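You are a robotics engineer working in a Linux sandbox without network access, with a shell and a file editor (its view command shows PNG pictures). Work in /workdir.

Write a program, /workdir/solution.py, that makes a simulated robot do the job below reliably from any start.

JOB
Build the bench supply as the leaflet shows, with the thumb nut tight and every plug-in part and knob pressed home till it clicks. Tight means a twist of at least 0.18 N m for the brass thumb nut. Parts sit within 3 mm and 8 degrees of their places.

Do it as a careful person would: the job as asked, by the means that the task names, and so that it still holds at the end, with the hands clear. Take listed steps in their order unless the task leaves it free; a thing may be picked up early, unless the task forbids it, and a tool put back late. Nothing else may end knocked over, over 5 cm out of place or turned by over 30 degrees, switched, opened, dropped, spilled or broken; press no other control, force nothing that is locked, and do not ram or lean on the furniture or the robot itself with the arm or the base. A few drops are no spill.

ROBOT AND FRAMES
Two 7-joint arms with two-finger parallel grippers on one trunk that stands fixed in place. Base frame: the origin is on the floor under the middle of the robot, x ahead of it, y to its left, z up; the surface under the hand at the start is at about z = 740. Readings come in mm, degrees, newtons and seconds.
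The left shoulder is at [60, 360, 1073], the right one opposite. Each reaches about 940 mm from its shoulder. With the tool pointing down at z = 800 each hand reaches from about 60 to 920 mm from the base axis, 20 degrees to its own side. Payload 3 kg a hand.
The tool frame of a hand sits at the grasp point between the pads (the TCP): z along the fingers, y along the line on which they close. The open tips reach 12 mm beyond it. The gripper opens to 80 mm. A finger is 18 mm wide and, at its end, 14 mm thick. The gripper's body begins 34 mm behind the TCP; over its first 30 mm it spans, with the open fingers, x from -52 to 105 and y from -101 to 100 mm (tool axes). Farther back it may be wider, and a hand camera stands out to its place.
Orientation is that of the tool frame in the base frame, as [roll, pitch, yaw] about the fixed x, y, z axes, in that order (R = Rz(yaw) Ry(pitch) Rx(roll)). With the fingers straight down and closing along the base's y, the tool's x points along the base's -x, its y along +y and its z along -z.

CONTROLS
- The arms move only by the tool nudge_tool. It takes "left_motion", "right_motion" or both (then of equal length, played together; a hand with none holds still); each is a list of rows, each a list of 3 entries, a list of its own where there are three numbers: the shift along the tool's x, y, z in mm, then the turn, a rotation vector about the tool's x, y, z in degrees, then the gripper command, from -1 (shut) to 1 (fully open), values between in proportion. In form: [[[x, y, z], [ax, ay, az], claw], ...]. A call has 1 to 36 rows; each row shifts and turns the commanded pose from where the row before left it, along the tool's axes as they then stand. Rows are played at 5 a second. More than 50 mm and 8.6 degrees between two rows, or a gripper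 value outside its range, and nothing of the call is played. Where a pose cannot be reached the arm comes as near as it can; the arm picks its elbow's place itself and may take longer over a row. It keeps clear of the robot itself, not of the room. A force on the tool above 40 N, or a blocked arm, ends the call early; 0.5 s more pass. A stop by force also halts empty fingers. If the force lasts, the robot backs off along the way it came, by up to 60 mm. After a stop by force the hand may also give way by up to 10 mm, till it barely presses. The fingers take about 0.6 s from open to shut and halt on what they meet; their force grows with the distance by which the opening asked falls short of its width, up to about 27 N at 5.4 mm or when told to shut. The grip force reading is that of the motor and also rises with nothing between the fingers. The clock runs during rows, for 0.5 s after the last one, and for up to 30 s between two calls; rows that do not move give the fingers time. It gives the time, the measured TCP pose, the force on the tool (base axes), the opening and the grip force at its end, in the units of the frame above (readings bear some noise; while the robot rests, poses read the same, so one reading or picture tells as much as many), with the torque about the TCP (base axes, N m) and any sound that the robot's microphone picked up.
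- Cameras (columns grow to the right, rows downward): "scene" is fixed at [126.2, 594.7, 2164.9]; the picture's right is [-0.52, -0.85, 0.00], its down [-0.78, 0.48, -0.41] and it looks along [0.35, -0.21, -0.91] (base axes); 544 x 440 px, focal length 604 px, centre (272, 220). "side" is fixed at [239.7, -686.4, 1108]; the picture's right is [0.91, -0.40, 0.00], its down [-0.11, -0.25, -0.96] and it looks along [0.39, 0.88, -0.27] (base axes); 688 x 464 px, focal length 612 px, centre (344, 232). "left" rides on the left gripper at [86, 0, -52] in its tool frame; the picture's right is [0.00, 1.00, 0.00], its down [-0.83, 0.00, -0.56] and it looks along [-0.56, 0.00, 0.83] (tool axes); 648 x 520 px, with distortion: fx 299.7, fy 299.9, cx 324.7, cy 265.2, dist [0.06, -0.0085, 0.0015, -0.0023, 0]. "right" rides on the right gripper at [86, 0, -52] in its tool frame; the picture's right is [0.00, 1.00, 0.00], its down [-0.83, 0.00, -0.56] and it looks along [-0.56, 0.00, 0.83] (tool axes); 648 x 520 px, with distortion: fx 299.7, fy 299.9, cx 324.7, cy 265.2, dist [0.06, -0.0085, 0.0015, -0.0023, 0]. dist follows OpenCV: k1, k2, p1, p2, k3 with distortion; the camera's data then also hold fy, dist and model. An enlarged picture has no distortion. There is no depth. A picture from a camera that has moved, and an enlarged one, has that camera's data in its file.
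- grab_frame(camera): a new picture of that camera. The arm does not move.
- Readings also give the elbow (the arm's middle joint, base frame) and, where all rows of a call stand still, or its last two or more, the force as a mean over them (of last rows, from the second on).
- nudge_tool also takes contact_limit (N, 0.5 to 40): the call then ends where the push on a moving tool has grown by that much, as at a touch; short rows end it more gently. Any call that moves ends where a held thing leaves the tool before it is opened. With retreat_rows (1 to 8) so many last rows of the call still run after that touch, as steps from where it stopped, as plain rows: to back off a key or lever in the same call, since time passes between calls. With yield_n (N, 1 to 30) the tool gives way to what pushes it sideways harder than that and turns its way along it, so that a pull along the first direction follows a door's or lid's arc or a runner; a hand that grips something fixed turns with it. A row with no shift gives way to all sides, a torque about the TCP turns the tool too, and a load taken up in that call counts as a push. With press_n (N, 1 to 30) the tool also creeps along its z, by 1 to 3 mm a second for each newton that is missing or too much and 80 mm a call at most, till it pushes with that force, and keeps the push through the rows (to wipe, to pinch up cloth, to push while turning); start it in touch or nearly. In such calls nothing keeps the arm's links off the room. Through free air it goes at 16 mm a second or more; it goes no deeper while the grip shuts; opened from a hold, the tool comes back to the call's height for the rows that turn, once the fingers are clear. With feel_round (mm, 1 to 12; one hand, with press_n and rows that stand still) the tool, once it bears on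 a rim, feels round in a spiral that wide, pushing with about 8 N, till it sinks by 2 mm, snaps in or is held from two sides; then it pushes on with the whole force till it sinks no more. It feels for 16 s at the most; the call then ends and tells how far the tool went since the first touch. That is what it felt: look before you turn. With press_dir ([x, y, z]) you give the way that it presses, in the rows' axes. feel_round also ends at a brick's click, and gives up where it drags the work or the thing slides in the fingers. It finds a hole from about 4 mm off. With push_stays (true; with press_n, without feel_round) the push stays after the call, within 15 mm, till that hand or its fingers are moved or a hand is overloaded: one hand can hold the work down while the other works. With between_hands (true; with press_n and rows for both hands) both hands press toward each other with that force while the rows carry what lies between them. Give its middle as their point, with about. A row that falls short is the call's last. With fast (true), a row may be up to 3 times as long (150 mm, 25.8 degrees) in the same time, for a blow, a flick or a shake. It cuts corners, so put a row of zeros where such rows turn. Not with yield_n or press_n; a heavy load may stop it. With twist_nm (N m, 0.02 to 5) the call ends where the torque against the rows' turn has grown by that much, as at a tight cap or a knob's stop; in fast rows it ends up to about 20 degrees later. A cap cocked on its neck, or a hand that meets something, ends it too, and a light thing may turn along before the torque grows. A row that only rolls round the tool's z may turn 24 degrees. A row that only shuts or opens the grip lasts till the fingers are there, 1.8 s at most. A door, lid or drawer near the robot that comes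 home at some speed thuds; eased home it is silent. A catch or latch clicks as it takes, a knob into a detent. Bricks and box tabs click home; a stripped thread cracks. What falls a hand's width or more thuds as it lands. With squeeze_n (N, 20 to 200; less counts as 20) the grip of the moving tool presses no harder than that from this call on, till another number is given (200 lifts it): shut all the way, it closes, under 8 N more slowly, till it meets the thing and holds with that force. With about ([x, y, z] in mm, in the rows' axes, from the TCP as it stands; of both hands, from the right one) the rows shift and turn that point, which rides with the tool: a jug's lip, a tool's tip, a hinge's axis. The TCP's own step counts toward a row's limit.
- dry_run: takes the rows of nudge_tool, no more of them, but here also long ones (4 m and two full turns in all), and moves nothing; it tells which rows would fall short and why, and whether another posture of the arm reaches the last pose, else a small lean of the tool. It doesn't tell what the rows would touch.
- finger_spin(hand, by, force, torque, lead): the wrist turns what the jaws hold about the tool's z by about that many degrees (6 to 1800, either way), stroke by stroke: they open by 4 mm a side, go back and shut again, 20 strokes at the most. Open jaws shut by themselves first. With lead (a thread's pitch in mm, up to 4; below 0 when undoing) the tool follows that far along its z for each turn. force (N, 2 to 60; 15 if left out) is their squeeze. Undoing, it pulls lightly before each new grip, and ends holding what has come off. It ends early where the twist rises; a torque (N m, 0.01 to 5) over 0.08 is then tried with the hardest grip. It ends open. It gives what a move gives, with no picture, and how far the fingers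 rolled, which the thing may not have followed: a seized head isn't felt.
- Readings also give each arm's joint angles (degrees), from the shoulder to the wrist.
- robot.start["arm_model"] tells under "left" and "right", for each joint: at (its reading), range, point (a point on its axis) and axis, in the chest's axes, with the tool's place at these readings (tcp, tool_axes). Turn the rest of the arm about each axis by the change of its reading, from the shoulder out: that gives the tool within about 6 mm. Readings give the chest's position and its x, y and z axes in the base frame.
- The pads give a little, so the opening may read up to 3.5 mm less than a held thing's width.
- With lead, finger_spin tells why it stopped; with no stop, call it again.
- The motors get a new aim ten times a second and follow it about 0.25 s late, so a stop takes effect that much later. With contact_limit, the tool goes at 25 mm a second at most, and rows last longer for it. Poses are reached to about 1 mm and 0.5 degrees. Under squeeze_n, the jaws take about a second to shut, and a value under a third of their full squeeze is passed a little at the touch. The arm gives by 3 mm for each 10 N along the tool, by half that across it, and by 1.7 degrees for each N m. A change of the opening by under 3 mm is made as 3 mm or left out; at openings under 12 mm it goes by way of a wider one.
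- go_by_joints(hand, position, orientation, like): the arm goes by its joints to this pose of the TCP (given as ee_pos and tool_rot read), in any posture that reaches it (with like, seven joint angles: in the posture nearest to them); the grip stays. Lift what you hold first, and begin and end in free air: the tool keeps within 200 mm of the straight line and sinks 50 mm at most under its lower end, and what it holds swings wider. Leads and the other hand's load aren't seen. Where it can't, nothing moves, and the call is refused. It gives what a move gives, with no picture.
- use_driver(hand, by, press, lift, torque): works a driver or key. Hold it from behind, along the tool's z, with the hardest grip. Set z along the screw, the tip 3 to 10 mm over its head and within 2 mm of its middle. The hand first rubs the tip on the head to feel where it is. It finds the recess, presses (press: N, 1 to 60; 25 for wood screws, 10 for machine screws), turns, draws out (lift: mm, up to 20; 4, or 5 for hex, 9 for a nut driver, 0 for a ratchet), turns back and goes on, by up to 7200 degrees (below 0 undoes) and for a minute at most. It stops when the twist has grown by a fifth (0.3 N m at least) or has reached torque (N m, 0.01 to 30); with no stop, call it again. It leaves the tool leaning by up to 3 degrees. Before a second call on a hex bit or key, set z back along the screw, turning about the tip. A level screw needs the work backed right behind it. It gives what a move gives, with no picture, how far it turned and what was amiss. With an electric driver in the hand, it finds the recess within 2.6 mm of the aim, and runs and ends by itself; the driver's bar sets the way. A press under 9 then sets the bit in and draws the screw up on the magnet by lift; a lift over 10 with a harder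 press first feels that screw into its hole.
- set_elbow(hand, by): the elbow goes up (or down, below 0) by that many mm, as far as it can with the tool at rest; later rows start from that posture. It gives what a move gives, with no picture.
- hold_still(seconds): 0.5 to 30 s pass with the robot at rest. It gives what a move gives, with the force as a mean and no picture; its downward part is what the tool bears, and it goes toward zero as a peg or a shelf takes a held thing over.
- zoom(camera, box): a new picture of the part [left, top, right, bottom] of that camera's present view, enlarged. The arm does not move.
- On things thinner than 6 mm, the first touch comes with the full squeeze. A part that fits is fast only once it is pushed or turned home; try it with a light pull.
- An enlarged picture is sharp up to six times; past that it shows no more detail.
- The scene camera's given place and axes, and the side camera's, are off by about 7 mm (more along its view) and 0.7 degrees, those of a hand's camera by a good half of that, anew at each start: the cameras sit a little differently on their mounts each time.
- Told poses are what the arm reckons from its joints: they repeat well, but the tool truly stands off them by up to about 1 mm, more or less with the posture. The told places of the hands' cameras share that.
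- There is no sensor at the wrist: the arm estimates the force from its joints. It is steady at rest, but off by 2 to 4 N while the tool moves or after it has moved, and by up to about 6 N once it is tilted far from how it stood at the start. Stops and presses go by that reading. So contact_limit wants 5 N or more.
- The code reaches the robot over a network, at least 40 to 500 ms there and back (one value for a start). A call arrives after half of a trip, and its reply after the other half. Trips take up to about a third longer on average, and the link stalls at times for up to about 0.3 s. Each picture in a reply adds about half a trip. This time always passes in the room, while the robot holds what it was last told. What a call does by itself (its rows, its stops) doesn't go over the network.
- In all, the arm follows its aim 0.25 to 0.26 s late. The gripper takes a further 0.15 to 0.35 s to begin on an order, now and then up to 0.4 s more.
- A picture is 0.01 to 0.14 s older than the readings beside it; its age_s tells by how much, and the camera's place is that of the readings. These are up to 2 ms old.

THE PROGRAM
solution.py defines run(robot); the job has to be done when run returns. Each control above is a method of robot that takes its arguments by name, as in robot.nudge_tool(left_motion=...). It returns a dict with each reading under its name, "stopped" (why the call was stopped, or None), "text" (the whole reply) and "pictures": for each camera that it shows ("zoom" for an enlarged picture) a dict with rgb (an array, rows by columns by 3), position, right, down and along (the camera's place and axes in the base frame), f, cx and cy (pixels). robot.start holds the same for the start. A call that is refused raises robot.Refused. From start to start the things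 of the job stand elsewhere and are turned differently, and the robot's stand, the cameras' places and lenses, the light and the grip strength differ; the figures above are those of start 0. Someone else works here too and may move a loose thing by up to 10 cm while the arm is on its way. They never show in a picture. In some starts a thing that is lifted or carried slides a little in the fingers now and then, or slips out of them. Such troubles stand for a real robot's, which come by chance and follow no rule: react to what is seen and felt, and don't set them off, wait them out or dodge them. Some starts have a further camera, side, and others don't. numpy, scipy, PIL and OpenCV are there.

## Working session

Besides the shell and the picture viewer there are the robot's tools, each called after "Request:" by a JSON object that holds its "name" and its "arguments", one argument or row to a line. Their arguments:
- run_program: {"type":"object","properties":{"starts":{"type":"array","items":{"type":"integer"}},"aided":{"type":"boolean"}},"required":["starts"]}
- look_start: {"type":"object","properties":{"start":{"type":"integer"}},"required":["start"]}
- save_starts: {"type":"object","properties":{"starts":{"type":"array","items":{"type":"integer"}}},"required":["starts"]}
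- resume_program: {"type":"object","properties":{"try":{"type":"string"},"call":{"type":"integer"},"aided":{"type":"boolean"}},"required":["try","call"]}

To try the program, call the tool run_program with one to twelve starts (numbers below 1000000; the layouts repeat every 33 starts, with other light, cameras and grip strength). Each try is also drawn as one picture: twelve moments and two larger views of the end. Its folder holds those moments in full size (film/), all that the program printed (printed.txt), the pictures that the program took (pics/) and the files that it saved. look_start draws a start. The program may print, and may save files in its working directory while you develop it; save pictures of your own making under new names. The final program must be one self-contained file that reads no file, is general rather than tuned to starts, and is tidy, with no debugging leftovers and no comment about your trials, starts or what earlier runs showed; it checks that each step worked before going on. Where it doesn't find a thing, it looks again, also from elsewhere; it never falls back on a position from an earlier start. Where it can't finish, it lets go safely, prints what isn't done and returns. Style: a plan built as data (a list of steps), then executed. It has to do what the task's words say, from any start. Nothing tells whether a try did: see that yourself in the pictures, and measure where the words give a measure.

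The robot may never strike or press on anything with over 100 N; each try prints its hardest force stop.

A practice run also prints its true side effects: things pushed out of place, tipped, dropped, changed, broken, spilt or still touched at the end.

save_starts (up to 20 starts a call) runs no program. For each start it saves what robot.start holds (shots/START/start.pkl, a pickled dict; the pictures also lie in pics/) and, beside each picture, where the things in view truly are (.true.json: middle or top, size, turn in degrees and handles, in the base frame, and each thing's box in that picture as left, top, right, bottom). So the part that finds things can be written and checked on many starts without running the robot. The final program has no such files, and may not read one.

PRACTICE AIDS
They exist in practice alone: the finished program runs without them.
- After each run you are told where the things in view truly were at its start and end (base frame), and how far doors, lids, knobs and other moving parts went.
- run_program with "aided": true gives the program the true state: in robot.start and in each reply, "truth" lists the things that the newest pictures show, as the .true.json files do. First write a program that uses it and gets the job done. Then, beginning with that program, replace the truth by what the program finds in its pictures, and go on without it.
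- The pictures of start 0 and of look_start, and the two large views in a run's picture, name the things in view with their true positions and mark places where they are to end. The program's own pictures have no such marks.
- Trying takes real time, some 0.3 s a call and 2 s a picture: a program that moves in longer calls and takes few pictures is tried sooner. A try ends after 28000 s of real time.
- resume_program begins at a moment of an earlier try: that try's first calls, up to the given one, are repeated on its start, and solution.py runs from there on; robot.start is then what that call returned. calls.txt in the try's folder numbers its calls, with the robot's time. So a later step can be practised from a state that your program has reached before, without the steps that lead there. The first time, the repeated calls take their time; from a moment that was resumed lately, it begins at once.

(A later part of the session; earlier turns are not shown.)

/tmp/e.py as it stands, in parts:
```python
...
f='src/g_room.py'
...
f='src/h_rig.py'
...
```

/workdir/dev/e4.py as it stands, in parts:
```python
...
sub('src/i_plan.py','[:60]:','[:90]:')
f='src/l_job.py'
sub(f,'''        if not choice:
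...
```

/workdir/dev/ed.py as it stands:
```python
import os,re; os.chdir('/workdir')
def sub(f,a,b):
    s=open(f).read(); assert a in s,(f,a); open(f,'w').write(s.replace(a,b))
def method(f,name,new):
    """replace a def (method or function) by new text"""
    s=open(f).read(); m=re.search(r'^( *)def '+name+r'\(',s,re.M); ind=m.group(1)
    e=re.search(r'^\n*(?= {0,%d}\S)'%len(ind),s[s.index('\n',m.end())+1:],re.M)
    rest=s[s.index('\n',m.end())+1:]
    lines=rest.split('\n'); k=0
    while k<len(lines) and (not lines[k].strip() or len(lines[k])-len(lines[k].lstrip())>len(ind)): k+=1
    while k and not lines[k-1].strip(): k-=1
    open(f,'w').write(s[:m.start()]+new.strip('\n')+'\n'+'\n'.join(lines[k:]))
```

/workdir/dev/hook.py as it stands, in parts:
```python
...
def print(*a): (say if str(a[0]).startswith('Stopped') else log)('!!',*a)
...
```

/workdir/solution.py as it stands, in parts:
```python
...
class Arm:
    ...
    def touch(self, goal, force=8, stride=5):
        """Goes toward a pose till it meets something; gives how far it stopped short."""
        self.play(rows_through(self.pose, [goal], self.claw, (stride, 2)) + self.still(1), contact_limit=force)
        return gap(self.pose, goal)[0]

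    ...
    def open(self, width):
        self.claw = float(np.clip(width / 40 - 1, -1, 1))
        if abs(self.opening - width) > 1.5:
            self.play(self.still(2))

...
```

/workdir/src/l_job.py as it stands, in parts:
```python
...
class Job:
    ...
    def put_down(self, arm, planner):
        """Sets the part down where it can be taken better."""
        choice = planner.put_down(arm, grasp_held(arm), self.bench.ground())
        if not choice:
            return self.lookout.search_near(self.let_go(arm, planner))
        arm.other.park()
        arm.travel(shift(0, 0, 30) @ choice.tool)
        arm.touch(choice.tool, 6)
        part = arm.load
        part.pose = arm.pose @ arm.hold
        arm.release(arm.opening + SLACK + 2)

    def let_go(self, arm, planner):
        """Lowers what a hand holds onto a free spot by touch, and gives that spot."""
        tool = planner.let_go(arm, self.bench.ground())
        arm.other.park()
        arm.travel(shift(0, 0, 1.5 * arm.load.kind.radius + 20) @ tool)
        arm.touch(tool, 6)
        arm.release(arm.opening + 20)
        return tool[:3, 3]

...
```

```bash
cd /workdir; head -12 runs/034_start44/calls.txt | cut -c1-200; grep -c snap runs/034_start44/calls.txt; ls runs/034_start44 | grep -v '^o0' ; ls runs/034_start44/film; ls runs/034_start44/pics | tail -4; cat src/k_look.py
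```

```text
1 2.7 s go_by_joints
2 5.5 s go_by_joints
3 7.8 s go_by_joints
4 8.1 s zoom
5 10.1 s go_by_joints
6 10.4 s zoom
7 13.3 s go_by_joints
8 13.6 s zoom
9 16.2 s nudge_tool
10 16.5 s zoom
11 18.5 s nudge_tool
12 18.8 s zoom
0
calls.txt
dev.pkl
film
film.png
log.txt
pics
printed.txt
solution.py
00_0s.png
01_24s.png
02_58s.png
03_125s.png
04_157s.png
05_211s.png
06_267s.png
07_343s.png
08_426s.png
09_585s.png
10_725s.png
11_880s.png
477_zoom.json
477_zoom.png
491_zoom.json
491_zoom.png


# ---------------------------------------------------------------- keeping track of things

SURVEY = {'left': [(-200, 0), (-200, 220), (-200, 400), (0, 400), (0, 250), (0, 30)],
          'right': [(-200, -430), (-200, -200), (-30, -250), (-30, -430)]}
SWEEPS = [((-90, 30), 320, 0.6), (None, None, 0.5), ((40, -60), 280, 0.5), ((-60, -30), 260, 0.4)]


def settled(kind, views, pose, ground):
    """A part's pose, laid flat if it all but lies flat on level ground."""
    if kind is RING and pose[2, 2] < 0:
        pose = pose @ turn(X, 180)
    ups = [sign * pose[:3, k] for k in range(3) for sign in (-1, 1)]
    if kind.round:
        ups = [pose[:3, 2], -pose[:3, 2], unit(Z - pose[2, 2] * pose[:3, 2])]
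    up = max(ups, key=lambda up: up[2])
    flat = ground.drop(kind, np.array([frame((swing(up, Z) @ pose)[:3, :3], pose[:3, 3])]))[0]
    if angle(up, Z) > 8 or abs(flat[2, 3] - pose[2, 3]) > 3 or np.ptp(ground.under(carry(flat, 0.6 * kind.rim))) > 1:
        return pose
    return refine(kind.shape, views, flat, (2, 2, 0.3, 0.3, 0.3, 4), (1.5, 1, 0.7))[0]


class Lookout:
    """Keeps what is known of the bench true to what the hands' cameras show."""

    def __init__(self, bench, left, right):
        self.bench, self.left, self.right = bench, left, right
        self.mirages, self.sweeps = [], itertools.cycle(SWEEPS)

    def overlook(self, arm, x, y, height=345):
        """A whole picture from high above a place."""
        pose = pointing(0, 15)
        pose[:3, 3] = [x, y, self.bench.table + height] - carry(pose, arm.camera.mount[:3, 3])
        arm.travel(pose)
        return arm.look()

    def sight_hand(self, arm):
        """Pictures of a hand's fingers, which give its camera's place roughly."""
        views = []
        for opening in (60, 14):
            arm.open(opening)
            views.append(arm.look(arm.pose[:3, 3], 40))
            views[-1].unhide()
        sight_fingers(views)
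        return views

    def calibrate(self, arm, finger_views, yaws):
        """Fits a hand's camera to pictures of the board from all round."""
        bench, views = self.bench, []
        for yaw in yaws:
            pose = arm.vantage(bench.board[:3, 3], 290, 34, [yaw, yaw - 15, yaw + 15])
            if pose is not None:
                arm.travel(pose)
                views.append(bench.mask(arm.look(bench.board[:3, 3], 175), fittings=False))
        board, support = calibrate(finger_views, views, bench.board)
        if support < 0.55:
            raise Trouble(f'the {arm.side} camera does not make out the board')
        return board

    def set_up(self):
        """Finds the board, the mat and the leaflet, calibrates both cameras and finds the parts."""
        bench, left, right = self.bench, self.left, self.right
        right.park()
        views = [self.overlook(left, 440, y) for y in (480, 270, 60)]
        left.camera.tint = views[1].bench_tint()
        fingers = self.sight_hand(left)
        bench.board, support = find_board(views, bench.table + 28)
        if support < 0.4:
            raise Trouble('the board is not in sight')
        bench.board = self.calibrate(left, fingers, (0, 80, 170, -80))
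        for view in views:
            bench.mask(view).hide(BOARD.solids[:2], bench.board, 2)
        bench.mat = find_mat(views, bench.board)[0]
        left.park()
        right.camera.tint = self.overlook(right, 440, -100).bench_tint()
        self.calibrate(right, self.sight_hand(right), (10, 50, 90, 130))
        views = self.survey()
        for view in views:
            view.hide(BOARD.solids[:2], bench.board, 2)
        bench.mat = find_mat(views, bench.board)[0]
        leaflet, support = find_leaflet(views, bench.mat)
        bench.leaflet = leaflet if support > 0.35 else bench.mat @ LEAFLET_ON_MAT
        self.identify(views)

    def survey(self, offset=(0, 0), height=345):
        """Pictures of the whole bench."""
        views = []
        for arm in (self.right, self.left):
            arm.other.park()
            for spot in SURVEY[arm.side]:
                with suppress(Trouble):
                    views.append(self.overlook(arm, *(self.bench.mat[:2, 3] + spot + offset), height))
        return views

    def identify(self, views, least=0.0, around=None, spots=None):
        """Looks through pictures for the parts whose places are not known, everywhere or round a point.

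        The board is left out, unless there is a list of spots on it that are to be tried as well."""
        bench = self.bench
        corners = (bench.mat[:2, 3] + [[-370, -590], [290, 570]]) if around is None else around[:2] + [[-170], [170]]
        lost = [part for part in bench.parts if part.pose is None and part not in (self.left.load, self.right.load)]
        for view in views:
            bench.mask(view).keep(TABLE_TOP, bench.mat)
            view.hide(BOARD.solids[:2] * (spots is None), bench.board)
        kinds = [part.kind for part in lost]
        for sighting in find_parts(kinds, views, corners, bench.ground(), self.mirages, spots or []):
            if sighting.worth > least:
                next(part for part in lost if part.kind is sighting.kind and part.pose is None).pose = sighting.pose

    def search_all(self):
        """Looks for lost parts all over the bench, or closely all over the board; in another way each time."""
        offset, height, least = next(self.sweeps)
        if offset:
            return self.identify(self.survey(offset, height), least)
        spots = [(x, y, 12) for x in range(-135, 136, 18) for y in range(-90, 91, 18)]
        self.search_near(self.bench.board[:3, 3], least, list(carry(self.bench.board, spots)))

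    def search_near(self, point, least=0.6, spots=()):
        """Looks round a place for parts that are lost."""
        arm = self.nearest(point)
        arm.other.park()
        views = []
        for aside in (-35, 35):
            pose = arm.vantage(point, 290, 15, arm.bearing(point) + np.array([aside, 0, -aside]))
            if pose is not None:
                arm.travel(pose)
                views.append(arm.look(point, 190))
        self.identify(views, 0.75, point)
        self.identify(views, least, point, spots)

    def doubt(self, part):
        """Looks for a part anew, with less trust in the sighting that has misled."""
        pose, part.pose = part.pose, None
        self.mirages.append((part.kind, pose))
        self.search_near(pose[:3, 3])

    def nearest(self, point):
        return min((self.left, self.right), key=lambda arm: np.linalg.norm(point - arm.linkage.points[0]))

    def examine(self, part, views):
        """Fits a loose part to the last of some close pictures, and to all if it has not moved.

        Gives the pictures that still hold."""
        bench, point = self.bench, part.pose[:3, 3]
        views, ground = [bench.mask(view, part, point) for view in views], bench.ground()
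        sighting = search_part(part.kind, views[-1:], point, ground, part.pose)
        moved = np.linalg.norm(sighting.pose[:3, 3] - point) > 5
        lenient = part.setbacks > 1 and ground.under(point) < bench.board[2, 3] - 1
        if sighting.firmness < (1.15 if moved else 0.75 if lenient else 0.92):
            self.doubt(part)
            raise Trouble(f'the {part.kind.name} is not where it was seen')
        if moved or len(views) == 1:
            views = views[-1:]
        else:
            sighting = search_part(part.kind, views, point, ground, sighting.pose)
        part.pose = settled(part.kind, views, sighting.pose, ground)
        return views

    def inspect(self, arm, part, yaw):
        """A close picture of a loose part, from aside of a given heading."""
        point = part.pose[:3, 3]
        for distance in (170, 250):
            pose = arm.vantage(point, distance, 25, [*(yaw + np.array([60, -60, 30, -30, 0])), arm.bearing(point)])
            if pose is not None:
                arm.travel(pose)
                return [arm.look(point, part.kind.radius + 30)]
        return []

    def gauge(self, arm, spread, view=None):
        """Measures how a hand holds its part, and looks more widely if it has slid."""
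        kind, guess = arm.load.kind, arm.pose @ arm.hold
        view = self.bench.mask(view or arm.look(guess[:3, 3], kind.radius + 15), at=guess[:3, 3])
        view.hide(finger_solids(arm.opening), arm.pose, 1.5)
        sighting = search_held(kind, [view], guess, arm.pose, spread)
        if sighting.support < 0.85:
            wider = search_held(kind, [view], guess, arm.pose, (6, 1.5, 6, 8, 25, 8))
            sighting = wider if wider.support > sighting.support + 0.08 else sighting
        arm.hold, arm.unsure = inverse(arm.pose) @ sighting.pose, sighting.support < 0.6
        if arm.unsure:
            raise Trouble('it is not in the fingers as it should be')

    def check_board(self, view):
        """Fits the board to a close picture of the left hand; looks for it anew if it has moved."""
        pose, support = refine(BOARD, [self.past_load(view)], self.bench.board, (2, 2, 1.5, 0.3, 0.3, 0.6),
                               (2.5, 1.5, 0.9, 0.6, 0.4))
        if support < 0.6:
            self.find_board_again()
            raise Trouble('the board has moved')
        self.bench.move_board(pose)

    def past_load(self, view):
        """A picture of the left hand, masked for a look at the board."""
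        self.bench.mask(view, fittings=False)
        if self.left.load:
            view.hide(self.left.load.kind.shape.solids, view.tool @ self.left.hold, 1.5)
        return view

    def find_board_again(self):
        bench = self.bench
        self.left.rise(60)
        view = self.overlook(self.left, *(bench.board[:2, 3] - [130, 0]))
        view.unhide()
        pose, support = find_board([view], bench.board[2, 3])
        if support > 0.4:
            bench.move_board(pose)
            bench.move_board(refine(BOARD, [self.past_load(view)], pose, (3, 3, 0.5, 0.2, 0.2, 1))[0])

    def height_in(self, part, seat, travel):
        """How high over its seat a close picture shows a part standing; None if it is not there."""
        self.right.park()
        views = [self.bench.mask(view, part, seat[:3, 3]) for view in self.inspect(self.left, part, 0)]
        fits = [refine(part.kind.shape, views, shift(0, 0, height) @ seat, (0.7, 0.7, 2, 2, 2, 2), (2.5, 1.5, 1, 0.7))
                for height in np.arange(0, travel + 1, 4) if views]
        pose, support = max(fits, key=lambda fit: fit[1], default=(seat, 0))
        return max(0, pose[2, 3] - seat[2, 3]) if support > 0.62 else None

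    def is_home(self, part, seat):
        """Whether a picture of the left hand shows a part at its seat. Notes where it is."""
        view = self.bench.mask(self.left.look(seat[:3, 3], part.kind.radius + 20), part, seat[:3, 3])
        part.pose, support = refine(part.kind.shape, [view], seat, (1, 1, 2, 2, 2, 2), (2.5, 1.5, 1, 0.7))
        return support > 0.5 and gap(part.pose, seat)[0] < 2.5 and angle(part.pose[:3, 2], Z) < 7
```

```bash
cd /workdir; python3 - <<'E'
import sys; sys.path.insert(0,'dev')
from ed import *
sub('l_job','arm.touch(choice.tool, 6)','arm.touch(choice.tool, 6, 2.5)') if False else None
s=open('src/l_job.py').read()
assert s.count("arm.touch(choice.tool, 6)\n")==1 and s.count("arm.touch(tool, 6)\n")==1
s=s.replace("arm.touch(choice.tool, 6)\n","arm.touch(choice.tool, 6, 2.5)\n").replace("arm.touch(tool, 6)\n","arm.touch(tool, 6, 2.5)\n")
open('src/l_job.py','w').write(s)
E
python3 build.py; python3 dev/lint.py | grep -v ^unused; python3 build.py final; cd /tmp && python3 -c "import runpy; runpy.run_path('/workdir/solution.py')" && echo ok; wc /workdir/solution.py; grep -n -i -E 'open\(.[a-z]|pickle|truth|start [0-9]|DEV' /workdir/solution.py | grep -v 'arm.open\|self.open\|left.open\|right.open' | head; head -40 /workdir/solution.py; cp -r /workdir/src /tmp/src_035
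```

```text
attr? bench mean 587
ok
  2387  14304 117532 /workdir/solution.py
1315:    def open(self, width):
"""Builds the bench supply that the leaflet shows.

The hand cameras are calibrated on the board, and parts are found by matching solid models to
pictures. Parts that lie on their side are righted by passing them from the right hand to the
left, which fits everything. The job is the list PLAN; each step is checked before the next.
Units: mm, degrees, newtons. A pose is a 4 x 4 matrix.
"""
import itertools
from contextlib import suppress
from dataclasses import dataclass
from functools import cache, cached_property

import cv2
import numpy as np
from scipy.optimize import least_squares
from scipy.spatial import ConvexHull, KDTree
from scipy.spatial.transform import Rotation


class Trouble(Exception):
    """An action did not have the intended result."""


class Missing(Exception):
    """A step cannot be done."""


# ---------------------------------------------------------------- poses

X, Y, Z = np.eye(3)


def unit(v):
    v = np.asarray(v, float)
    return v / (np.linalg.norm(v, axis=-1, keepdims=True) + 1e-12)


def frame(rotation=None, at=(0, 0, 0)):
    pose = np.eye(4)
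    if rotation is not None:
```

Request:
{"name": "run_program", "arguments": {
  "starts": [23,24,25,26,27,28,29,30,31,32],
  "aided": false
}}

```text
start 23: the program ran to its end; ended at 2099 s after 1091 calls; force stops 0; side effects: none; picture: runs/035_start23/film.png
truly, at the start (base frame, mm): supply chassis middle [614.0, 238.0, 786.0], turned -2.0 degrees; ring transformer middle [490.0, 672.0, 760.0], turned -155.0 degrees; clamp disc middle [710.0, 635.0, 758.0], turned -29.0 degrees; brass thumb nut middle [470.0, 464.0, 747.0], turned 154.0 degrees; finned regulator middle [815.0, -45.0, 757.0], turned 82.0 degrees; finned regulator middle [513.0, -3.0, 763.0], turned -13.0 degrees; fan cassette middle [639.0, -20.0, 761.0], turned -176.0 degrees; square rectifier middle [604.0, 394.0, 760.0], turned -123.0 degrees; blue capacitor middle [468.0, 513.0, 751.0], turned 124.0 degrees; blue capacitor middle [590.0, 583.0, 763.0], turned 21.0 degrees; blue capacitor middle [477.0, 567.0, 757.0], turned -171.0 degrees; blue capacitor middle [443.0, 201.0, 751.0], turned -99.0 degrees; orange relay middle [470.0, -71.0, 750.0], turned 84.0 degrees; orange relay middle [524.0, -64.0, 762.0], turned 162.0 degrees; red blade fuse middle [647.0, 473.0, 757.0], turned -109.0 degrees; blue blade fuse middle [581.0, 640.0, 757.0], turned 18.0 degrees
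truly, at the end (base frame, mm): supply chassis middle [613.0, 239.0, 786.0], turned -3.0 degrees; ring transformer middle [514.0, 304.0, 782.0], turned 103.0 degrees; clamp disc middle [513.0, 304.0, 802.0], turned -96.0 degrees; brass thumb nut middle [513.0, 304.0, 815.0], turned -161.0 degrees; finned regulator middle [661.0, 297.0, 788.0], turned 177.0 degrees; finned regulator middle [596.0, 300.0, 788.0], turned 177.0 degrees; fan cassette middle [728.0, 294.0, 800.0], turned 178.0 degrees; square rectifier middle [495.0, 239.0, 776.0], turned -92.0 degrees; blue capacitor middle [581.0, 239.0, 786.0], turned -171.0 degrees; blue capacitor middle [661.0, 235.0, 787.0], turned -171.0 degrees; blue capacitor middle [621.0, 237.0, 786.0], turned -167.0 degrees; blue capacitor middle [541.0, 240.0, 787.0], turned -150.0 degrees; orange relay middle [738.0, 228.0, 785.0], turned 177.0 degrees; orange relay middle [699.0, 229.0, 785.0], turned -3.0 degrees; red blade fuse middle [488.0, 181.0, 786.0], turned 177.0 degrees; blue blade fuse middle [522.0, 179.0, 786.0], turned 177.0 degrees
red fuse: the red fuse is not where it was seen

start 24: the program ran to its end; ended at 2162 s after 1158 calls; force stops 0; side effects: none; picture: runs/035_start24/film.png
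truly, at the start (base frame, mm): supply chassis middle [616.0, 244.0, 786.0], turned -90.0 degrees; ring transformer middle [820.0, 610.0, 754.0], turned 164.0 degrees; clamp disc middle [500.0, 730.0, 746.0], turned -95.0 degrees; brass thumb nut middle [628.0, 655.0, 750.0], turned -169.0 degrees; finned regulator middle [674.0, -133.0, 763.0], turned -89.0 degrees; finned regulator middle [749.0, 267.0, 763.0], turned -18.0 degrees; fan cassette middle [542.0, 6.0, 761.0], turned 172.0 degrees; square rectifier middle [609.0, 463.0, 760.0], turned 172.0 degrees; blue capacitor middle [718.0, 594.0, 763.0], turned 18.0 degrees; blue capacitor middle [671.0, 497.0, 763.0], turned 0.0 degrees; blue capacitor middle [444.0, 353.0, 751.0], turned -125.0 degrees; blue capacitor middle [749.0, 424.0, 763.0], turned 81.0 degrees; orange relay middle [606.0, -75.0, 762.0], turned -166.0 degrees; orange relay middle [627.0, -131.0, 762.0], turned -129.0 degrees; red blade fuse middle [695.0, 643.0, 757.0], turned 153.0 degrees; blue blade fuse middle [821.0, 489.0, 745.0], turned 98.0 degrees
truly, at the end (base frame, mm): supply chassis middle [616.0, 245.0, 786.0], turned -90.0 degrees; ring transformer middle [676.0, 348.0, 782.0], turned -17.0 degrees; clamp disc middle [675.0, 348.0, 802.0], turned -35.0 degrees; brass thumb nut middle [675.0, 348.0, 815.0], turned 121.0 degrees; finned regulator middle [676.0, 265.0, 788.0], turned 90.0 degrees; finned regulator middle [676.0, 200.0, 788.0], turned 90.0 degrees; fan cassette middle [676.0, 133.0, 800.0], turned 90.0 degrees; square rectifier middle [609.0, 362.0, 776.0], turned -180.0 degrees; blue capacitor middle [614.0, 197.0, 786.0], turned 132.0 degrees; blue capacitor middle [614.0, 237.0, 787.0], turned 127.0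 degrees; blue capacitor middle [613.0, 316.0, 786.0], turned -44.0 degrees; blue capacitor middle [613.0, 277.0, 786.0], turned -32.0 degrees; orange relay middle [610.0, 119.0, 786.0], turned -90.0 degrees; orange relay middle [610.0, 158.0, 785.0], turned 91.0 degrees; red blade fuse middle [551.0, 366.0, 787.0], turned 90.0 degrees; blue blade fuse middle [551.0, 332.0, 786.0], turned 90.0 degrees
fan: the fan is not where it was seen

start 25: the program ran to its end; ended at 2103 s after 1073 calls; force stops 0; side effects: none; picture: runs/035_start25/film.png
truly, at the start (base frame, mm): supply chassis middle [616.0, 294.0, 786.0], turned -90.0 degrees; ring transformer middle [448.0, 678.0, 754.0], turned -180.0 degrees; clamp disc middle [631.0, 668.0, 758.0], turned 176.0 degrees; brass thumb nut middle [615.0, 507.0, 759.0], turned -125.0 degrees; finned regulator middle [741.0, 89.0, 772.0], turned -90.0 degrees; finned regulator middle [662.0, 42.0, 763.0], turned 65.0 degrees; fan cassette middle [753.0, -35.0, 761.0], turned 175.0 degrees; square rectifier middle [639.0, 583.0, 760.0], turned 153.0 degrees; blue capacitor middle [737.0, 458.0, 763.0], turned 72.0 degrees; blue capacitor middle [537.0, 621.0, 763.0], turned -65.0 degrees; blue capacitor middle [716.0, 511.0, 763.0], turned 149.0 degrees; blue capacitor middle [726.0, 745.0, 751.0], turned 128.0 degrees; orange relay middle [610.0, -102.0, 762.0], turned -98.0 degrees; orange relay middle [772.0, 28.0, 762.0], turned -17.0 degrees; red blade fuse middle [600.0, 711.0, 750.0], turned 123.0 degrees; blue blade fuse middle [761.0, 365.0, 757.0], turned -21.0 degrees
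truly, at the end (base frame, mm): supply chassis middle [616.0, 294.0, 786.0], turned -90.0 degrees; ring transformer middle [676.0, 397.0, 782.0], turned -176.0 degrees; clamp disc middle [676.0, 397.0, 802.0], turned 114.0 degrees; brass thumb nut middle [676.0, 397.0, 815.0], turned -144.0 degrees; finned regulator middle [676.0, 249.0, 788.0], turned -90.0 degrees; finned regulator middle [676.0, 314.0, 788.0], turned 90.0 degrees; fan cassette middle [676.0, 182.0, 800.0], turned 90.0 degrees; square rectifier middle [610.0, 412.0, 776.0], turned -180.0 degrees; blue capacitor middle [614.0, 366.0, 786.0], turned 126.0 degrees; blue capacitor middle [614.0, 286.0, 786.0], turned 143.0 degrees; blue capacitor middle [614.0, 326.0, 786.0], turned -147.0 degrees; blue capacitor middle [614.0, 246.0, 786.0], turned -39.0 degrees; orange relay middle [610.0, 169.0, 785.0], turned -90.0 degrees; orange relay middle [610.0, 207.0, 785.0], turned -90.0 degrees; red blade fuse middle [551.0, 416.0, 786.0], turned -90.0 degrees; blue blade fuse middle [552.0, 382.0, 787.0], turned 90.0 degrees

start 26: the program ran to its end; ended at 2157 s after 1083 calls; force stops 0; side effects: none; picture: runs/035_start26/film.png
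truly, at the start (base frame, mm): supply chassis middle [616.0, 244.0, 786.0], turned -90.0 degrees; ring transformer middle [637.0, 468.0, 766.0], turned -62.0 degrees; clamp disc middle [742.0, 363.0, 758.0], turned -3.0 degrees; brass thumb nut middle [494.0, 594.0, 759.0], turned 121.0 degrees; finned regulator middle [825.0, -131.0, 751.0], turned 38.0 degrees; finned regulator middle [632.0, -8.0, 763.0], turned -146.0 degrees; fan cassette middle [716.0, -58.0, 761.0], turned -178.0 degrees; square rectifier middle [625.0, 599.0, 760.0], turned 20.0 degrees; blue capacitor middle [585.0, 665.0, 751.0], turned -178.0 degrees; blue capacitor middle [496.0, 538.0, 763.0], turned 156.0 degrees; blue capacitor middle [578.0, 602.0, 763.0], turned 103.0 degrees; blue capacitor middle [478.0, 280.0, 758.0], turned -154.0 degrees; orange relay middle [643.0, -147.0, 762.0], turned -101.0 degrees; orange relay middle [748.0, -185.0, 750.0], turned -75.0 degrees; red blade fuse middle [416.0, 391.0, 745.0], turned -173.0 degrees; blue blade fuse middle [676.0, 714.0, 745.0], turned 87.0 degrees
truly, at the end (base frame, mm): supply chassis middle [616.0, 244.0, 786.0], turned -90.0 degrees; ring transformer middle [675.0, 347.0, 782.0], turned -118.0 degrees; clamp disc middle [676.0, 348.0, 802.0], turned 18.0 degrees; brass thumb nut middle [675.0, 348.0, 815.0], turned -134.0 degrees; finned regulator middle [676.0, 200.0, 788.0], turned -90.0 degrees; finned regulator middle [676.0, 265.0, 788.0], turned 90.0 degrees; fan cassette middle [676.0, 133.0, 800.0], turned 90.0 degrees; square rectifier middle [609.0, 362.0, 776.0], turned 180.0 degrees; blue capacitor middle [614.0, 196.0, 786.0], turned -34.0 degrees; blue capacitor middle [614.0, 276.0, 787.0], turned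 -6.0 degrees; blue capacitor middle [614.0, 236.0, 786.0], turned 123.0 degrees; blue capacitor middle [614.0, 316.0, 786.0], turned 116.0 degrees; orange relay middle [610.0, 119.0, 786.0], turned -90.0 degrees; orange relay middle [610.0, 158.0, 785.0], turned -89.0 degrees; red blade fuse middle [551.0, 366.0, 787.0], turned -90.0 degrees; blue blade fuse middle [552.0, 332.0, 787.0], turned 90.0 degrees

start 27: the program ran to its end; ended at 2532 s after 1304 calls; force stops 0; side effects: none; picture: runs/035_start27/film.png
truly, at the start (base frame, mm): supply chassis middle [616.0, 194.0, 786.0], turned -90.0 degrees; ring transformer middle [472.0, 511.0, 761.0], turned -87.0 degrees; clamp disc middle [641.0, 590.0, 758.0], turned 150.0 degrees; brass thumb nut middle [735.0, 259.0, 759.0], turned -106.0 degrees; finned regulator middle [469.0, 1.0, 758.0], turned 59.0 degrees; finned regulator middle [460.0, -69.0, 751.0], turned -43.0 degrees; fan cassette middle [654.0, -85.0, 761.0], turned -176.0 degrees; square rectifier middle [817.0, 581.0, 748.0], turned 137.0 degrees; blue capacitor middle [727.0, 624.0, 751.0], turned -72.0 degrees; blue capacitor middle [588.0, 520.0, 763.0], turned 148.0 degrees; blue capacitor middle [446.0, 284.0, 751.0], turned 67.0 degrees; blue capacitor middle [493.0, 408.0, 763.0], turned -148.0 degrees; orange relay middle [517.0, -150.0, 762.0], turned -137.0 degrees; orange relay middle [767.0, -191.0, 762.0], turned -137.0 degrees; red blade fuse middle [593.0, 407.0, 757.0], turned 13.0 degrees; blue blade fuse middle [754.0, 210.0, 757.0], turned -81.0 degrees
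truly, at the end (base frame, mm): supply chassis middle [616.0, 194.0, 786.0], turned -90.0 degrees; ring transformer middle [676.0, 297.0, 782.0], turned -52.0 degrees; clamp disc middle [676.0, 297.0, 802.0], turned 94.0 degrees; brass thumb nut middle [676.0, 297.0, 815.0], turned -115.0 degrees; finned regulator middle [676.0, 214.0, 788.0], turned 90.0 degrees; finned regulator middle [676.0, 149.0, 788.0], turned -90.0 degrees; fan cassette middle [676.0, 82.0, 800.0], turned 90.0 degrees; square rectifier middle [610.0, 312.0, 776.0], turned 90.0 degrees; blue capacitor middle [614.0, 146.0, 786.0], turned 122.0 degrees; blue capacitor middle [614.0, 185.0, 787.0], turned 121.0 degrees; blue capacitor middle [613.0, 266.0, 787.0], turned 135.0 degrees; blue capacitor middle [614.0, 226.0, 786.0], turned -129.0 degrees; orange relay middle [610.0, 69.0, 786.0], turned 89.0 degrees; orange relay middle [610.0, 107.0, 786.0], turned 90.0 degrees; red blade fuse middle [551.0, 316.0, 787.0], turned 90.0 degrees; blue blade fuse middle [551.0, 282.0, 786.0], turned -90.0 degrees
ring transformer: it is not at its place
regulator: the left hand was stopped: stopped (left hand): the held thing left the tool; the commanded pose is now the measured one
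regulator: the regulator is not where it was seen
relay: the right hand was stopped: stopped (right hand): the held thing left the tool; the commanded pose is now the measured one
relay: it has moved in the fingers
relay: it has moved in the fingers
terminal: the right hand was stopped: stopped (right hand): the held thing left the tool; the commanded pose is now the measured one
red knob: the left hand was stopped: stopped (left hand): the held thing left the tool; the commanded pose is now the measured one

start 28: the program crashed; ended at 1044 s after 426 calls; force stops 0; side effects: none; picture: runs/035_start28/film.png
truly, at the start (base frame, mm): supply chassis middle [666.0, 194.0, 786.0], turned -90.0 degrees; ring transformer middle [617.0, 631.0, 754.0], turned 31.0 degrees; clamp disc middle [723.0, 401.0, 758.0], turned -22.0 degrees; brass thumb nut middle [793.0, 151.0, 759.0], turned 1.0 degrees; finned regulator middle [657.0, -157.0, 763.0], turned 64.0 degrees; finned regulator middle [522.0, -146.0, 758.0], turned -148.0 degrees; fan cassette middle [870.0, -92.0, 756.0], turned 0.0 degrees; square rectifier middle [780.0, 579.0, 760.0], turned -111.0 degrees; blue capacitor middle [794.0, 233.0, 763.0], turned 19.0 degrees; blue capacitor middle [517.0, 582.0, 751.0], turned -7.0 degrees; blue capacitor middle [507.0, 289.0, 751.0], turned 57.0 degrees; blue capacitor middle [707.0, 634.0, 751.0], turned 49.0 degrees; orange relay middle [748.0, 4.0, 762.0], turned 134.0 degrees; orange relay middle [554.0, -86.0, 762.0], turned 90.0 degrees; red blade fuse middle [623.0, 531.0, 757.0], turned 66.0 degrees; blue blade fuse middle [704.0, 474.0, 757.0], turned -1.0 degrees
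truly, at the end (base frame, mm): supply chassis middle [666.0, 194.0, 786.0], turned -90.0 degrees; ring transformer middle [726.0, 298.0, 782.0], turned 151.0 degrees; clamp disc middle [726.0, 296.0, 802.0], turned 63.0 degrees; brass thumb nut middle [726.0, 297.0, 815.0], turned -40.0 degrees; finned regulator middle [657.0, -157.0, 763.0], turned 64.0 degrees; finned regulator middle [522.0, -146.0, 758.0], turned -149.0 degrees; fan cassette middle [908.0, -57.0, 749.0], turned -55.0 degrees; square rectifier middle [780.0, 579.0, 760.0], turned -111.0 degrees; blue capacitor middle [796.0, 234.0, 763.0], turned 20.0 degrees; blue capacitor middle [517.0, 582.0, 751.0], turned -7.0 degrees; blue capacitor middle [507.0, 289.0, 751.0], turned 57.0 degrees; blue capacitor middle [707.0, 634.0, 751.0], turned 49.0 degrees; orange relay middle [748.0, 4.0, 762.0], turned 127.0 degrees; orange relay middle [554.0, -86.0, 762.0], turned 90.0 degrees; red blade fuse middle [623.0, 531.0, 757.0], turned 66.0 degrees; blue blade fuse middle [704.0, 474.0, 757.0], turned -1.0 degrees
fan: the fan is not where it was seen
fan: there is no way to take the fan
fan: there is no way to take the fan
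fan: the fan is not where it was seen
fan: there is no way to take the fan
fan: there is no way to take the fan
Traceback (most recent call last):
  File "solution.py", line 2383, in run
    job.carry_out(left_to_do[0])
    ~~~~~~~~~~~~~^^^^^^^^^^^^^^^
  File "solution.py", line 2090, in carry_out
    self.pick(part, planner)
    ~~~~~~~~~^^^^^^^^^^^^^^^
  File "solution.py", line 2148, in pick
    choice = best_way()
  File "solution.py", line 2146, in best_way
    return not aside and planner.pick(part.pose, ground) or planner.snatch(part.kind, part.pose, ground)
                                                            ~~~~~~~~~~~~~~^^^^^^^^^^^^^^^^^^^^^^^^^^^^^^
  File "solution.py", line 1679, in snatch
    options = [grasp for facing, cost in SLANTS for grasp in askew_grasps(kind, pose, facing, cost, ground)]
                                                             ~~~~~~~~~~~~^^^^^^^^^^^^^^^^^^^^^^^^^^^^^^^^^^
  File "solution.py", line 1517, in askew_grasps
    tool = facing @ shift(offset, (y[between].max() + y[between].min()) / 2, -TIP)
                                   ~~~~~~~~~~~~~~^^
ValueError: zero-size array to reduction operation maximum which has no identity

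start 29: the program ran to its end; ended at 2454 s after 1211 calls; force stops 1, the hardest at 156 N; side effects: none; picture: runs/035_start29/film.png
truly, at the start (base frame, mm): supply chassis middle [666.0, 194.0, 786.0], turned -90.0 degrees; ring transformer middle [809.0, 557.0, 766.0], turned -157.0 degrees; clamp disc middle [810.0, 469.0, 758.0], turned 135.0 degrees; brass thumb nut middle [686.0, 456.0, 759.0], turned -36.0 degrees; finned regulator middle [795.0, -199.0, 763.0], turned -106.0 degrees; finned regulator middle [507.0, -72.0, 751.0], turned 100.0 degrees; fan cassette middle [747.0, -130.0, 761.0], turned 157.0 degrees; square rectifier middle [633.0, 632.0, 748.0], turned -99.0 degrees; blue capacitor middle [785.0, 219.0, 763.0], turned -156.0 degrees; blue capacitor middle [669.0, 405.0, 763.0], turned 148.0 degrees; blue capacitor middle [790.0, 317.0, 763.0], turned 14.0 degrees; blue capacitor middle [389.0, 368.0, 751.0], turned -180.0 degrees; orange relay middle [714.0, -246.0, 750.0], turned -68.0 degrees; orange relay middle [622.0, -187.0, 762.0], turned 13.0 degrees; red blade fuse middle [534.0, 428.0, 754.0], turned -180.0 degrees; blue blade fuse middle [510.0, 283.0, 745.0], turned 7.0 degrees
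truly, at the end (base frame, mm): supply chassis middle [666.0, 194.0, 786.0], turned -90.0 degrees; ring transformer middle [726.0, 297.0, 782.0], turned -119.0 degrees; clamp disc middle [725.0, 297.0, 802.0], turned -61.0 degrees; brass thumb nut middle [725.0, 297.0, 815.0], turned -116.0 degrees; finned regulator middle [726.0, 149.0, 788.0], turned 90.0 degrees; finned regulator middle [726.0, 214.0, 788.0], turned 90.0 degrees; fan cassette middle [726.0, 82.0, 800.0], turned 90.0 degrees; square rectifier middle [659.0, 312.0, 776.0], turned 180.0 degrees; blue capacitor middle [663.0, 266.0, 787.0], turned -78.0 degrees; blue capacitor middle [664.0, 145.0, 786.0], turned 158.0 degrees; blue capacitor middle [664.0, 186.0, 786.0], turned 128.0 degrees; blue capacitor middle [664.0, 226.0, 786.0], turned -166.0 degrees; orange relay middle [660.0, 107.0, 785.0], turned 90.0 degrees; orange relay middle [660.0, 69.0, 786.0], turned -90.0 degrees; red blade fuse middle [601.0, 316.0, 787.0], turned 90.0 degrees; blue blade fuse middle [601.0, 282.0, 787.0], turned -90.0 degrees
capacitor: the right hand was stopped: stopped (right hand): the held thing left the tool; the commanded pose is now the measured one
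relay: the right hand was stopped: stopped (right hand): the held thing left the tool; the commanded pose is now the measured one
terminal: there is no way to take the terminal
terminal: the terminal is not where it was seen
terminal: the terminal is not where it was seen
terminal: the terminal is not where it was seen
terminal: the terminal is not where it was seen

start 30: the program ran to its end; ended at 2030 s after 1129 calls; force stops 0; side effects: none; picture: runs/035_start30/film.png
truly, at the start (base frame, mm): supply chassis middle [616.0, 194.0, 786.0], turned -90.0 degrees; ring transformer middle [599.0, 633.0, 754.0], turned -94.0 degrees; clamp disc middle [365.0, 408.0, 746.0], turned -112.0 degrees; brass thumb nut middle [625.0, 533.0, 759.0], turned 152.0 degrees; finned regulator middle [603.0, -18.0, 763.0], turned -85.0 degrees; finned regulator middle [597.0, -192.0, 763.0], turned 86.0 degrees; fan cassette middle [732.0, -240.0, 749.0], turned -1.0 degrees; square rectifier middle [532.0, 451.0, 760.0], turned -173.0 degrees; blue capacitor middle [465.0, 214.0, 751.0], turned 36.0 degrees; blue capacitor middle [740.0, 499.0, 763.0], turned 154.0 degrees; blue capacitor middle [479.0, 621.0, 751.0], turned -153.0 degrees; blue capacitor middle [828.0, 520.0, 751.0], turned -167.0 degrees; orange relay middle [513.0, -25.0, 762.0], turned 171.0 degrees; orange relay middle [768.0, -62.0, 762.0], turned -88.0 degrees; red blade fuse middle [478.0, 339.0, 750.0], turned 175.0 degrees; blue blade fuse middle [482.0, 412.0, 752.0], turned -177.0 degrees
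truly, at the end (base frame, mm): supply chassis middle [615.0, 194.0, 786.0], turned -90.0 degrees; ring transformer middle [676.0, 297.0, 782.0], turned -40.0 degrees; clamp disc middle [676.0, 297.0, 802.0], turned -167.0 degrees; brass thumb nut middle [675.0, 297.0, 815.0], turned 74.0 degrees; finned regulator middle [675.0, 214.0, 788.0], turned 90.0 degrees; finned regulator middle [675.0, 149.0, 788.0], turned 90.0 degrees; fan cassette middle [675.0, 82.0, 800.0], turned 90.0 degrees; square rectifier middle [609.0, 312.0, 776.0], turned -90.0 degrees; blue capacitor middle [613.0, 266.0, 786.0], turned -140.0 degrees; blue capacitor middle [614.0, 226.0, 786.0], turned 149.0 degrees; blue capacitor middle [613.0, 186.0, 787.0], turned 125.0 degrees; blue capacitor middle [613.0, 146.0, 786.0], turned 128.0 degrees; orange relay middle [609.0, 69.0, 785.0], turned -90.0 degrees; orange relay middle [609.0, 107.0, 786.0], turned -90.0 degrees; red blade fuse middle [551.0, 316.0, 787.0], turned 90.0 degrees; blue blade fuse middle [551.0, 282.0, 786.0], turned 90.0 degrees
fan: the fan is not where it was seen

start 31: the program ran to its end; ended at 2128 s after 1155 calls; force stops 0; side effects: none; picture: runs/035_start31/film.png
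truly, at the start (base frame, mm): supply chassis middle [666.0, 194.0, 786.0], turned -90.0 degrees; ring transformer middle [562.0, 623.0, 754.0], turned -140.0 degrees; clamp disc middle [523.0, 496.0, 753.0], turned 25.0 degrees; brass thumb nut middle [588.0, 450.0, 759.0], turned 90.0 degrees; finned regulator middle [583.0, -155.0, 763.0], turned 67.0 degrees; finned regulator middle [515.0, -36.0, 757.0], turned 159.0 degrees; fan cassette middle [744.0, -202.0, 761.0], turned -95.0 degrees; square rectifier middle [864.0, 560.0, 748.0], turned -140.0 degrees; blue capacitor middle [627.0, 496.0, 763.0], turned 135.0 degrees; blue capacitor middle [724.0, 615.0, 751.0], turned 89.0 degrees; blue capacitor middle [613.0, 576.0, 763.0], turned 107.0 degrees; blue capacitor middle [813.0, 435.0, 763.0], turned 93.0 degrees; orange relay middle [530.0, -144.0, 758.0], turned -168.0 degrees; orange relay middle [788.0, -85.0, 762.0], turned -116.0 degrees; red blade fuse middle [488.0, 240.0, 745.0], turned -125.0 degrees; blue blade fuse middle [657.0, 609.0, 751.0], turned 90.0 degrees
truly, at the end (base frame, mm): supply chassis middle [666.0, 194.0, 786.0], turned -90.0 degrees; ring transformer middle [726.0, 297.0, 782.0], turned -40.0 degrees; clamp disc middle [725.0, 297.0, 802.0], turned -11.0 degrees; brass thumb nut middle [726.0, 297.0, 815.0], turned 142.0 degrees; finned regulator middle [726.0, 149.0, 788.0], turned 90.0 degrees; finned regulator middle [726.0, 214.0, 788.0], turned 90.0 degrees; fan cassette middle [726.0, 82.0, 800.0], turned 90.0 degrees; square rectifier middle [660.0, 312.0, 776.0], turned 0.0 degrees; blue capacitor middle [664.0, 266.0, 787.0], turned 159.0 degrees; blue capacitor middle [664.0, 186.0, 786.0], turned -177.0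 degrees; blue capacitor middle [664.0, 146.0, 786.0], turned 142.0 degrees; blue capacitor middle [664.0, 226.0, 786.0], turned -101.0 degrees; orange relay middle [660.0, 108.0, 785.0], turned 90.0 degrees; orange relay middle [660.0, 69.0, 785.0], turned -90.0 degrees; red blade fuse middle [602.0, 316.0, 786.0], turned 90.0 degrees; blue blade fuse middle [602.0, 282.0, 786.0], turned -90.0 degrees
regulator: the jaws shut to 0 mm instead of 40 mm
regulator: the regulator is not where it was seen
capacitor: the right hand was stopped: stopped in row 2 (right hand): the held thing left the tool; the commanded pose is now the measured one
relay: the left hand was stopped: stopped (left hand): the held thing left the tool; the commanded pose is now the measured one

start 32: the program ran to its end; ended at 2147 s after 1073 calls; force stops 0; side effects: none; picture: runs/035_start32/film.png
truly, at the start (base frame, mm): supply chassis middle [616.0, 244.0, 786.0], turned -90.0 degrees; ring transformer middle [773.0, 642.0, 766.0], turned 20.0 degrees; clamp disc middle [787.0, 561.0, 758.0], turned -148.0 degrees; brass thumb nut middle [550.0, 661.0, 747.0], turned 165.0 degrees; finned regulator middle [613.0, 12.0, 763.0], turned -172.0 degrees; finned regulator middle [737.0, -106.0, 763.0], turned 23.0 degrees; fan cassette middle [615.0, -130.0, 761.0], turned -60.0 degrees; square rectifier middle [720.0, 569.0, 760.0], turned -162.0 degrees; blue capacitor middle [576.0, 609.0, 763.0], turned -106.0 degrees; blue capacitor middle [610.0, 505.0, 763.0], turned 28.0 degrees; blue capacitor middle [453.0, 613.0, 751.0], turned -60.0 degrees; blue capacitor middle [566.0, 464.0, 763.0], turned 21.0 degrees; orange relay middle [655.0, -103.0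, 762.0], turned 27.0 degrees; orange relay middle [529.0, -13.0, 762.0], turned 101.0 degrees; red blade fuse middle [459.0, 547.0, 745.0], turned 171.0 degrees; blue blade fuse middle [604.0, 682.0, 745.0], turned -133.0 degrees
truly, at the end (base frame, mm): supply chassis middle [616.0, 244.0, 786.0], turned -90.0 degrees; ring transformer middle [677.0, 347.0, 782.0], turned 96.0 degrees; clamp disc middle [676.0, 346.0, 802.0], turned 165.0 degrees; brass thumb nut middle [676.0, 347.0, 815.0], turned -123.0 degrees; finned regulator middle [676.0, 264.0, 788.0], turned 90.0 degrees; finned regulator middle [676.0, 199.0, 788.0], turned 90.0 degrees; fan cassette middle [676.0, 132.0, 800.0], turned 90.0 degrees; square rectifier middle [610.0, 362.0, 776.0], turned -180.0 degrees; blue capacitor middle [614.0, 236.0, 787.0], turned -133.0 degrees; blue capacitor middle [614.0, 196.0, 786.0], turned -46.0 degrees; blue capacitor middle [614.0, 276.0, 786.0], turned -141.0 degrees; blue capacitor middle [614.0, 316.0, 786.0], turned 141.0 degrees; orange relay middle [610.0, 157.0, 785.0], turned -90.0 degrees; orange relay middle [609.0, 119.0, 786.0], turned -90.0 degrees; red blade fuse middle [551.0, 366.0, 787.0], turned 90.0 degrees; blue blade fuse middle [552.0, 332.0, 786.0], turned 90.0 degrees
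ring transformer: it does not enter
ring transformer: it has moved in the fingers
capacitor: the capacitor is not where it was seen
```

```bash
cd /workdir
ls runs/035_start29 runs/035_start29/film; ls runs/035_start29/pics | wc -l; cat runs/035_start29/printed.txt; grep -v -E 'zoom|go_by|nudge_tool$' runs/035_start29/calls.txt | head -20
```

```text
runs/035_start29:
calls.txt
film
film.png
pics
printed.txt
solution.py

runs/035_start29/film:
00_0s.png
01_46s.png
02_128s.png
03_185s.png
04_420s.png
05_575s.png
06_883s.png
07_1209s.png
08_1492s.png
09_1745s.png
10_2147s.png
11_2454s.png
506
capacitor: the right hand was stopped: stopped (right hand): the held thing left the tool; the commanded pose is now the measured one
relay: the right hand was stopped: stopped (right hand): the held thing left the tool; the commanded pose is now the measured one
terminal: there is no way to take the terminal
terminal: the terminal is not where it was seen
terminal: the terminal is not where it was seen
terminal: the terminal is not where it was seen
terminal: the terminal is not where it was seen
136 314.9 s finger_spin
139 398.1 s finger_spin
```

View /workdir/runs/035_start29/film.png

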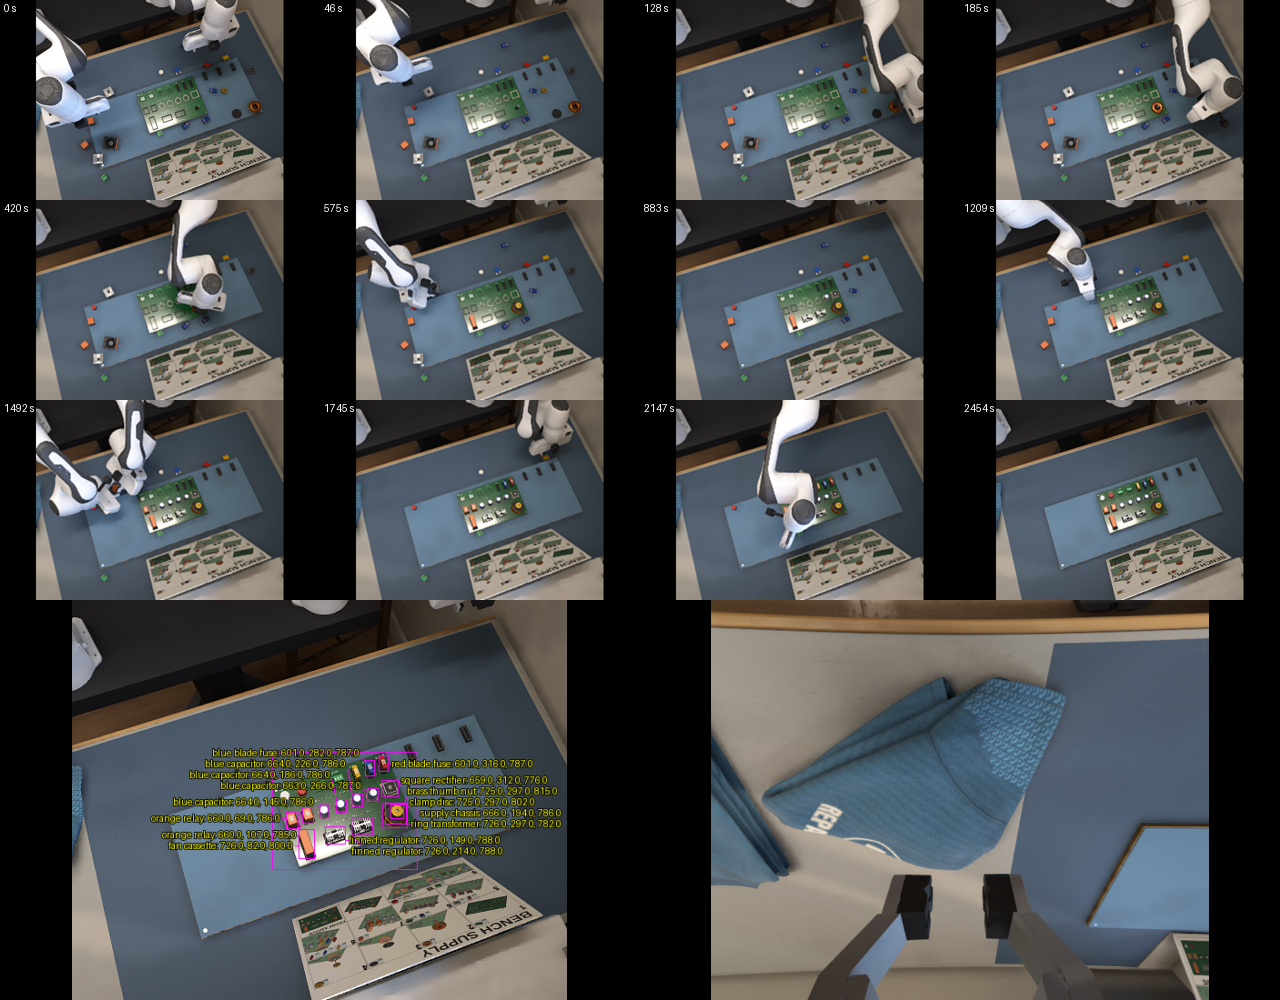

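```bash
cd /workdir; python3 - <<'E'
import json,glob,re
calls=[l.split() for l in open('runs/035_start29/calls.txt')]
pics=sorted(glob.glob('runs/035_start29/pics/*.json'),key=lambda f:int(f.split('/')[-1].split('_')[0]))
print(len(pics),pics[:3],pics[-2:]); print(open(pics[-1]).read()[:600])
z=[c for c in calls if c[3]=='zoom']; print(len(z))
E
```

```text
253 ['runs/035_start29/pics/000_left.json', 'runs/035_start29/pics/000_scene.json', 'runs/035_start29/pics/000_side.json'] ['runs/035_start29/pics/1260_zoom.json', 'runs/035_start29/pics/1270_zoom.json']
{"position": [534.7, 129.9, 892.8], "right": [0.6572, 0.7537, -0.0125], "down": [0.6278, -0.5381, 0.5625], "along": [0.4172, -0.3775, -0.8268], "f": 982.7, "cx": 301.4, "cy": 197.6, "age_s": 0.132}
249
```

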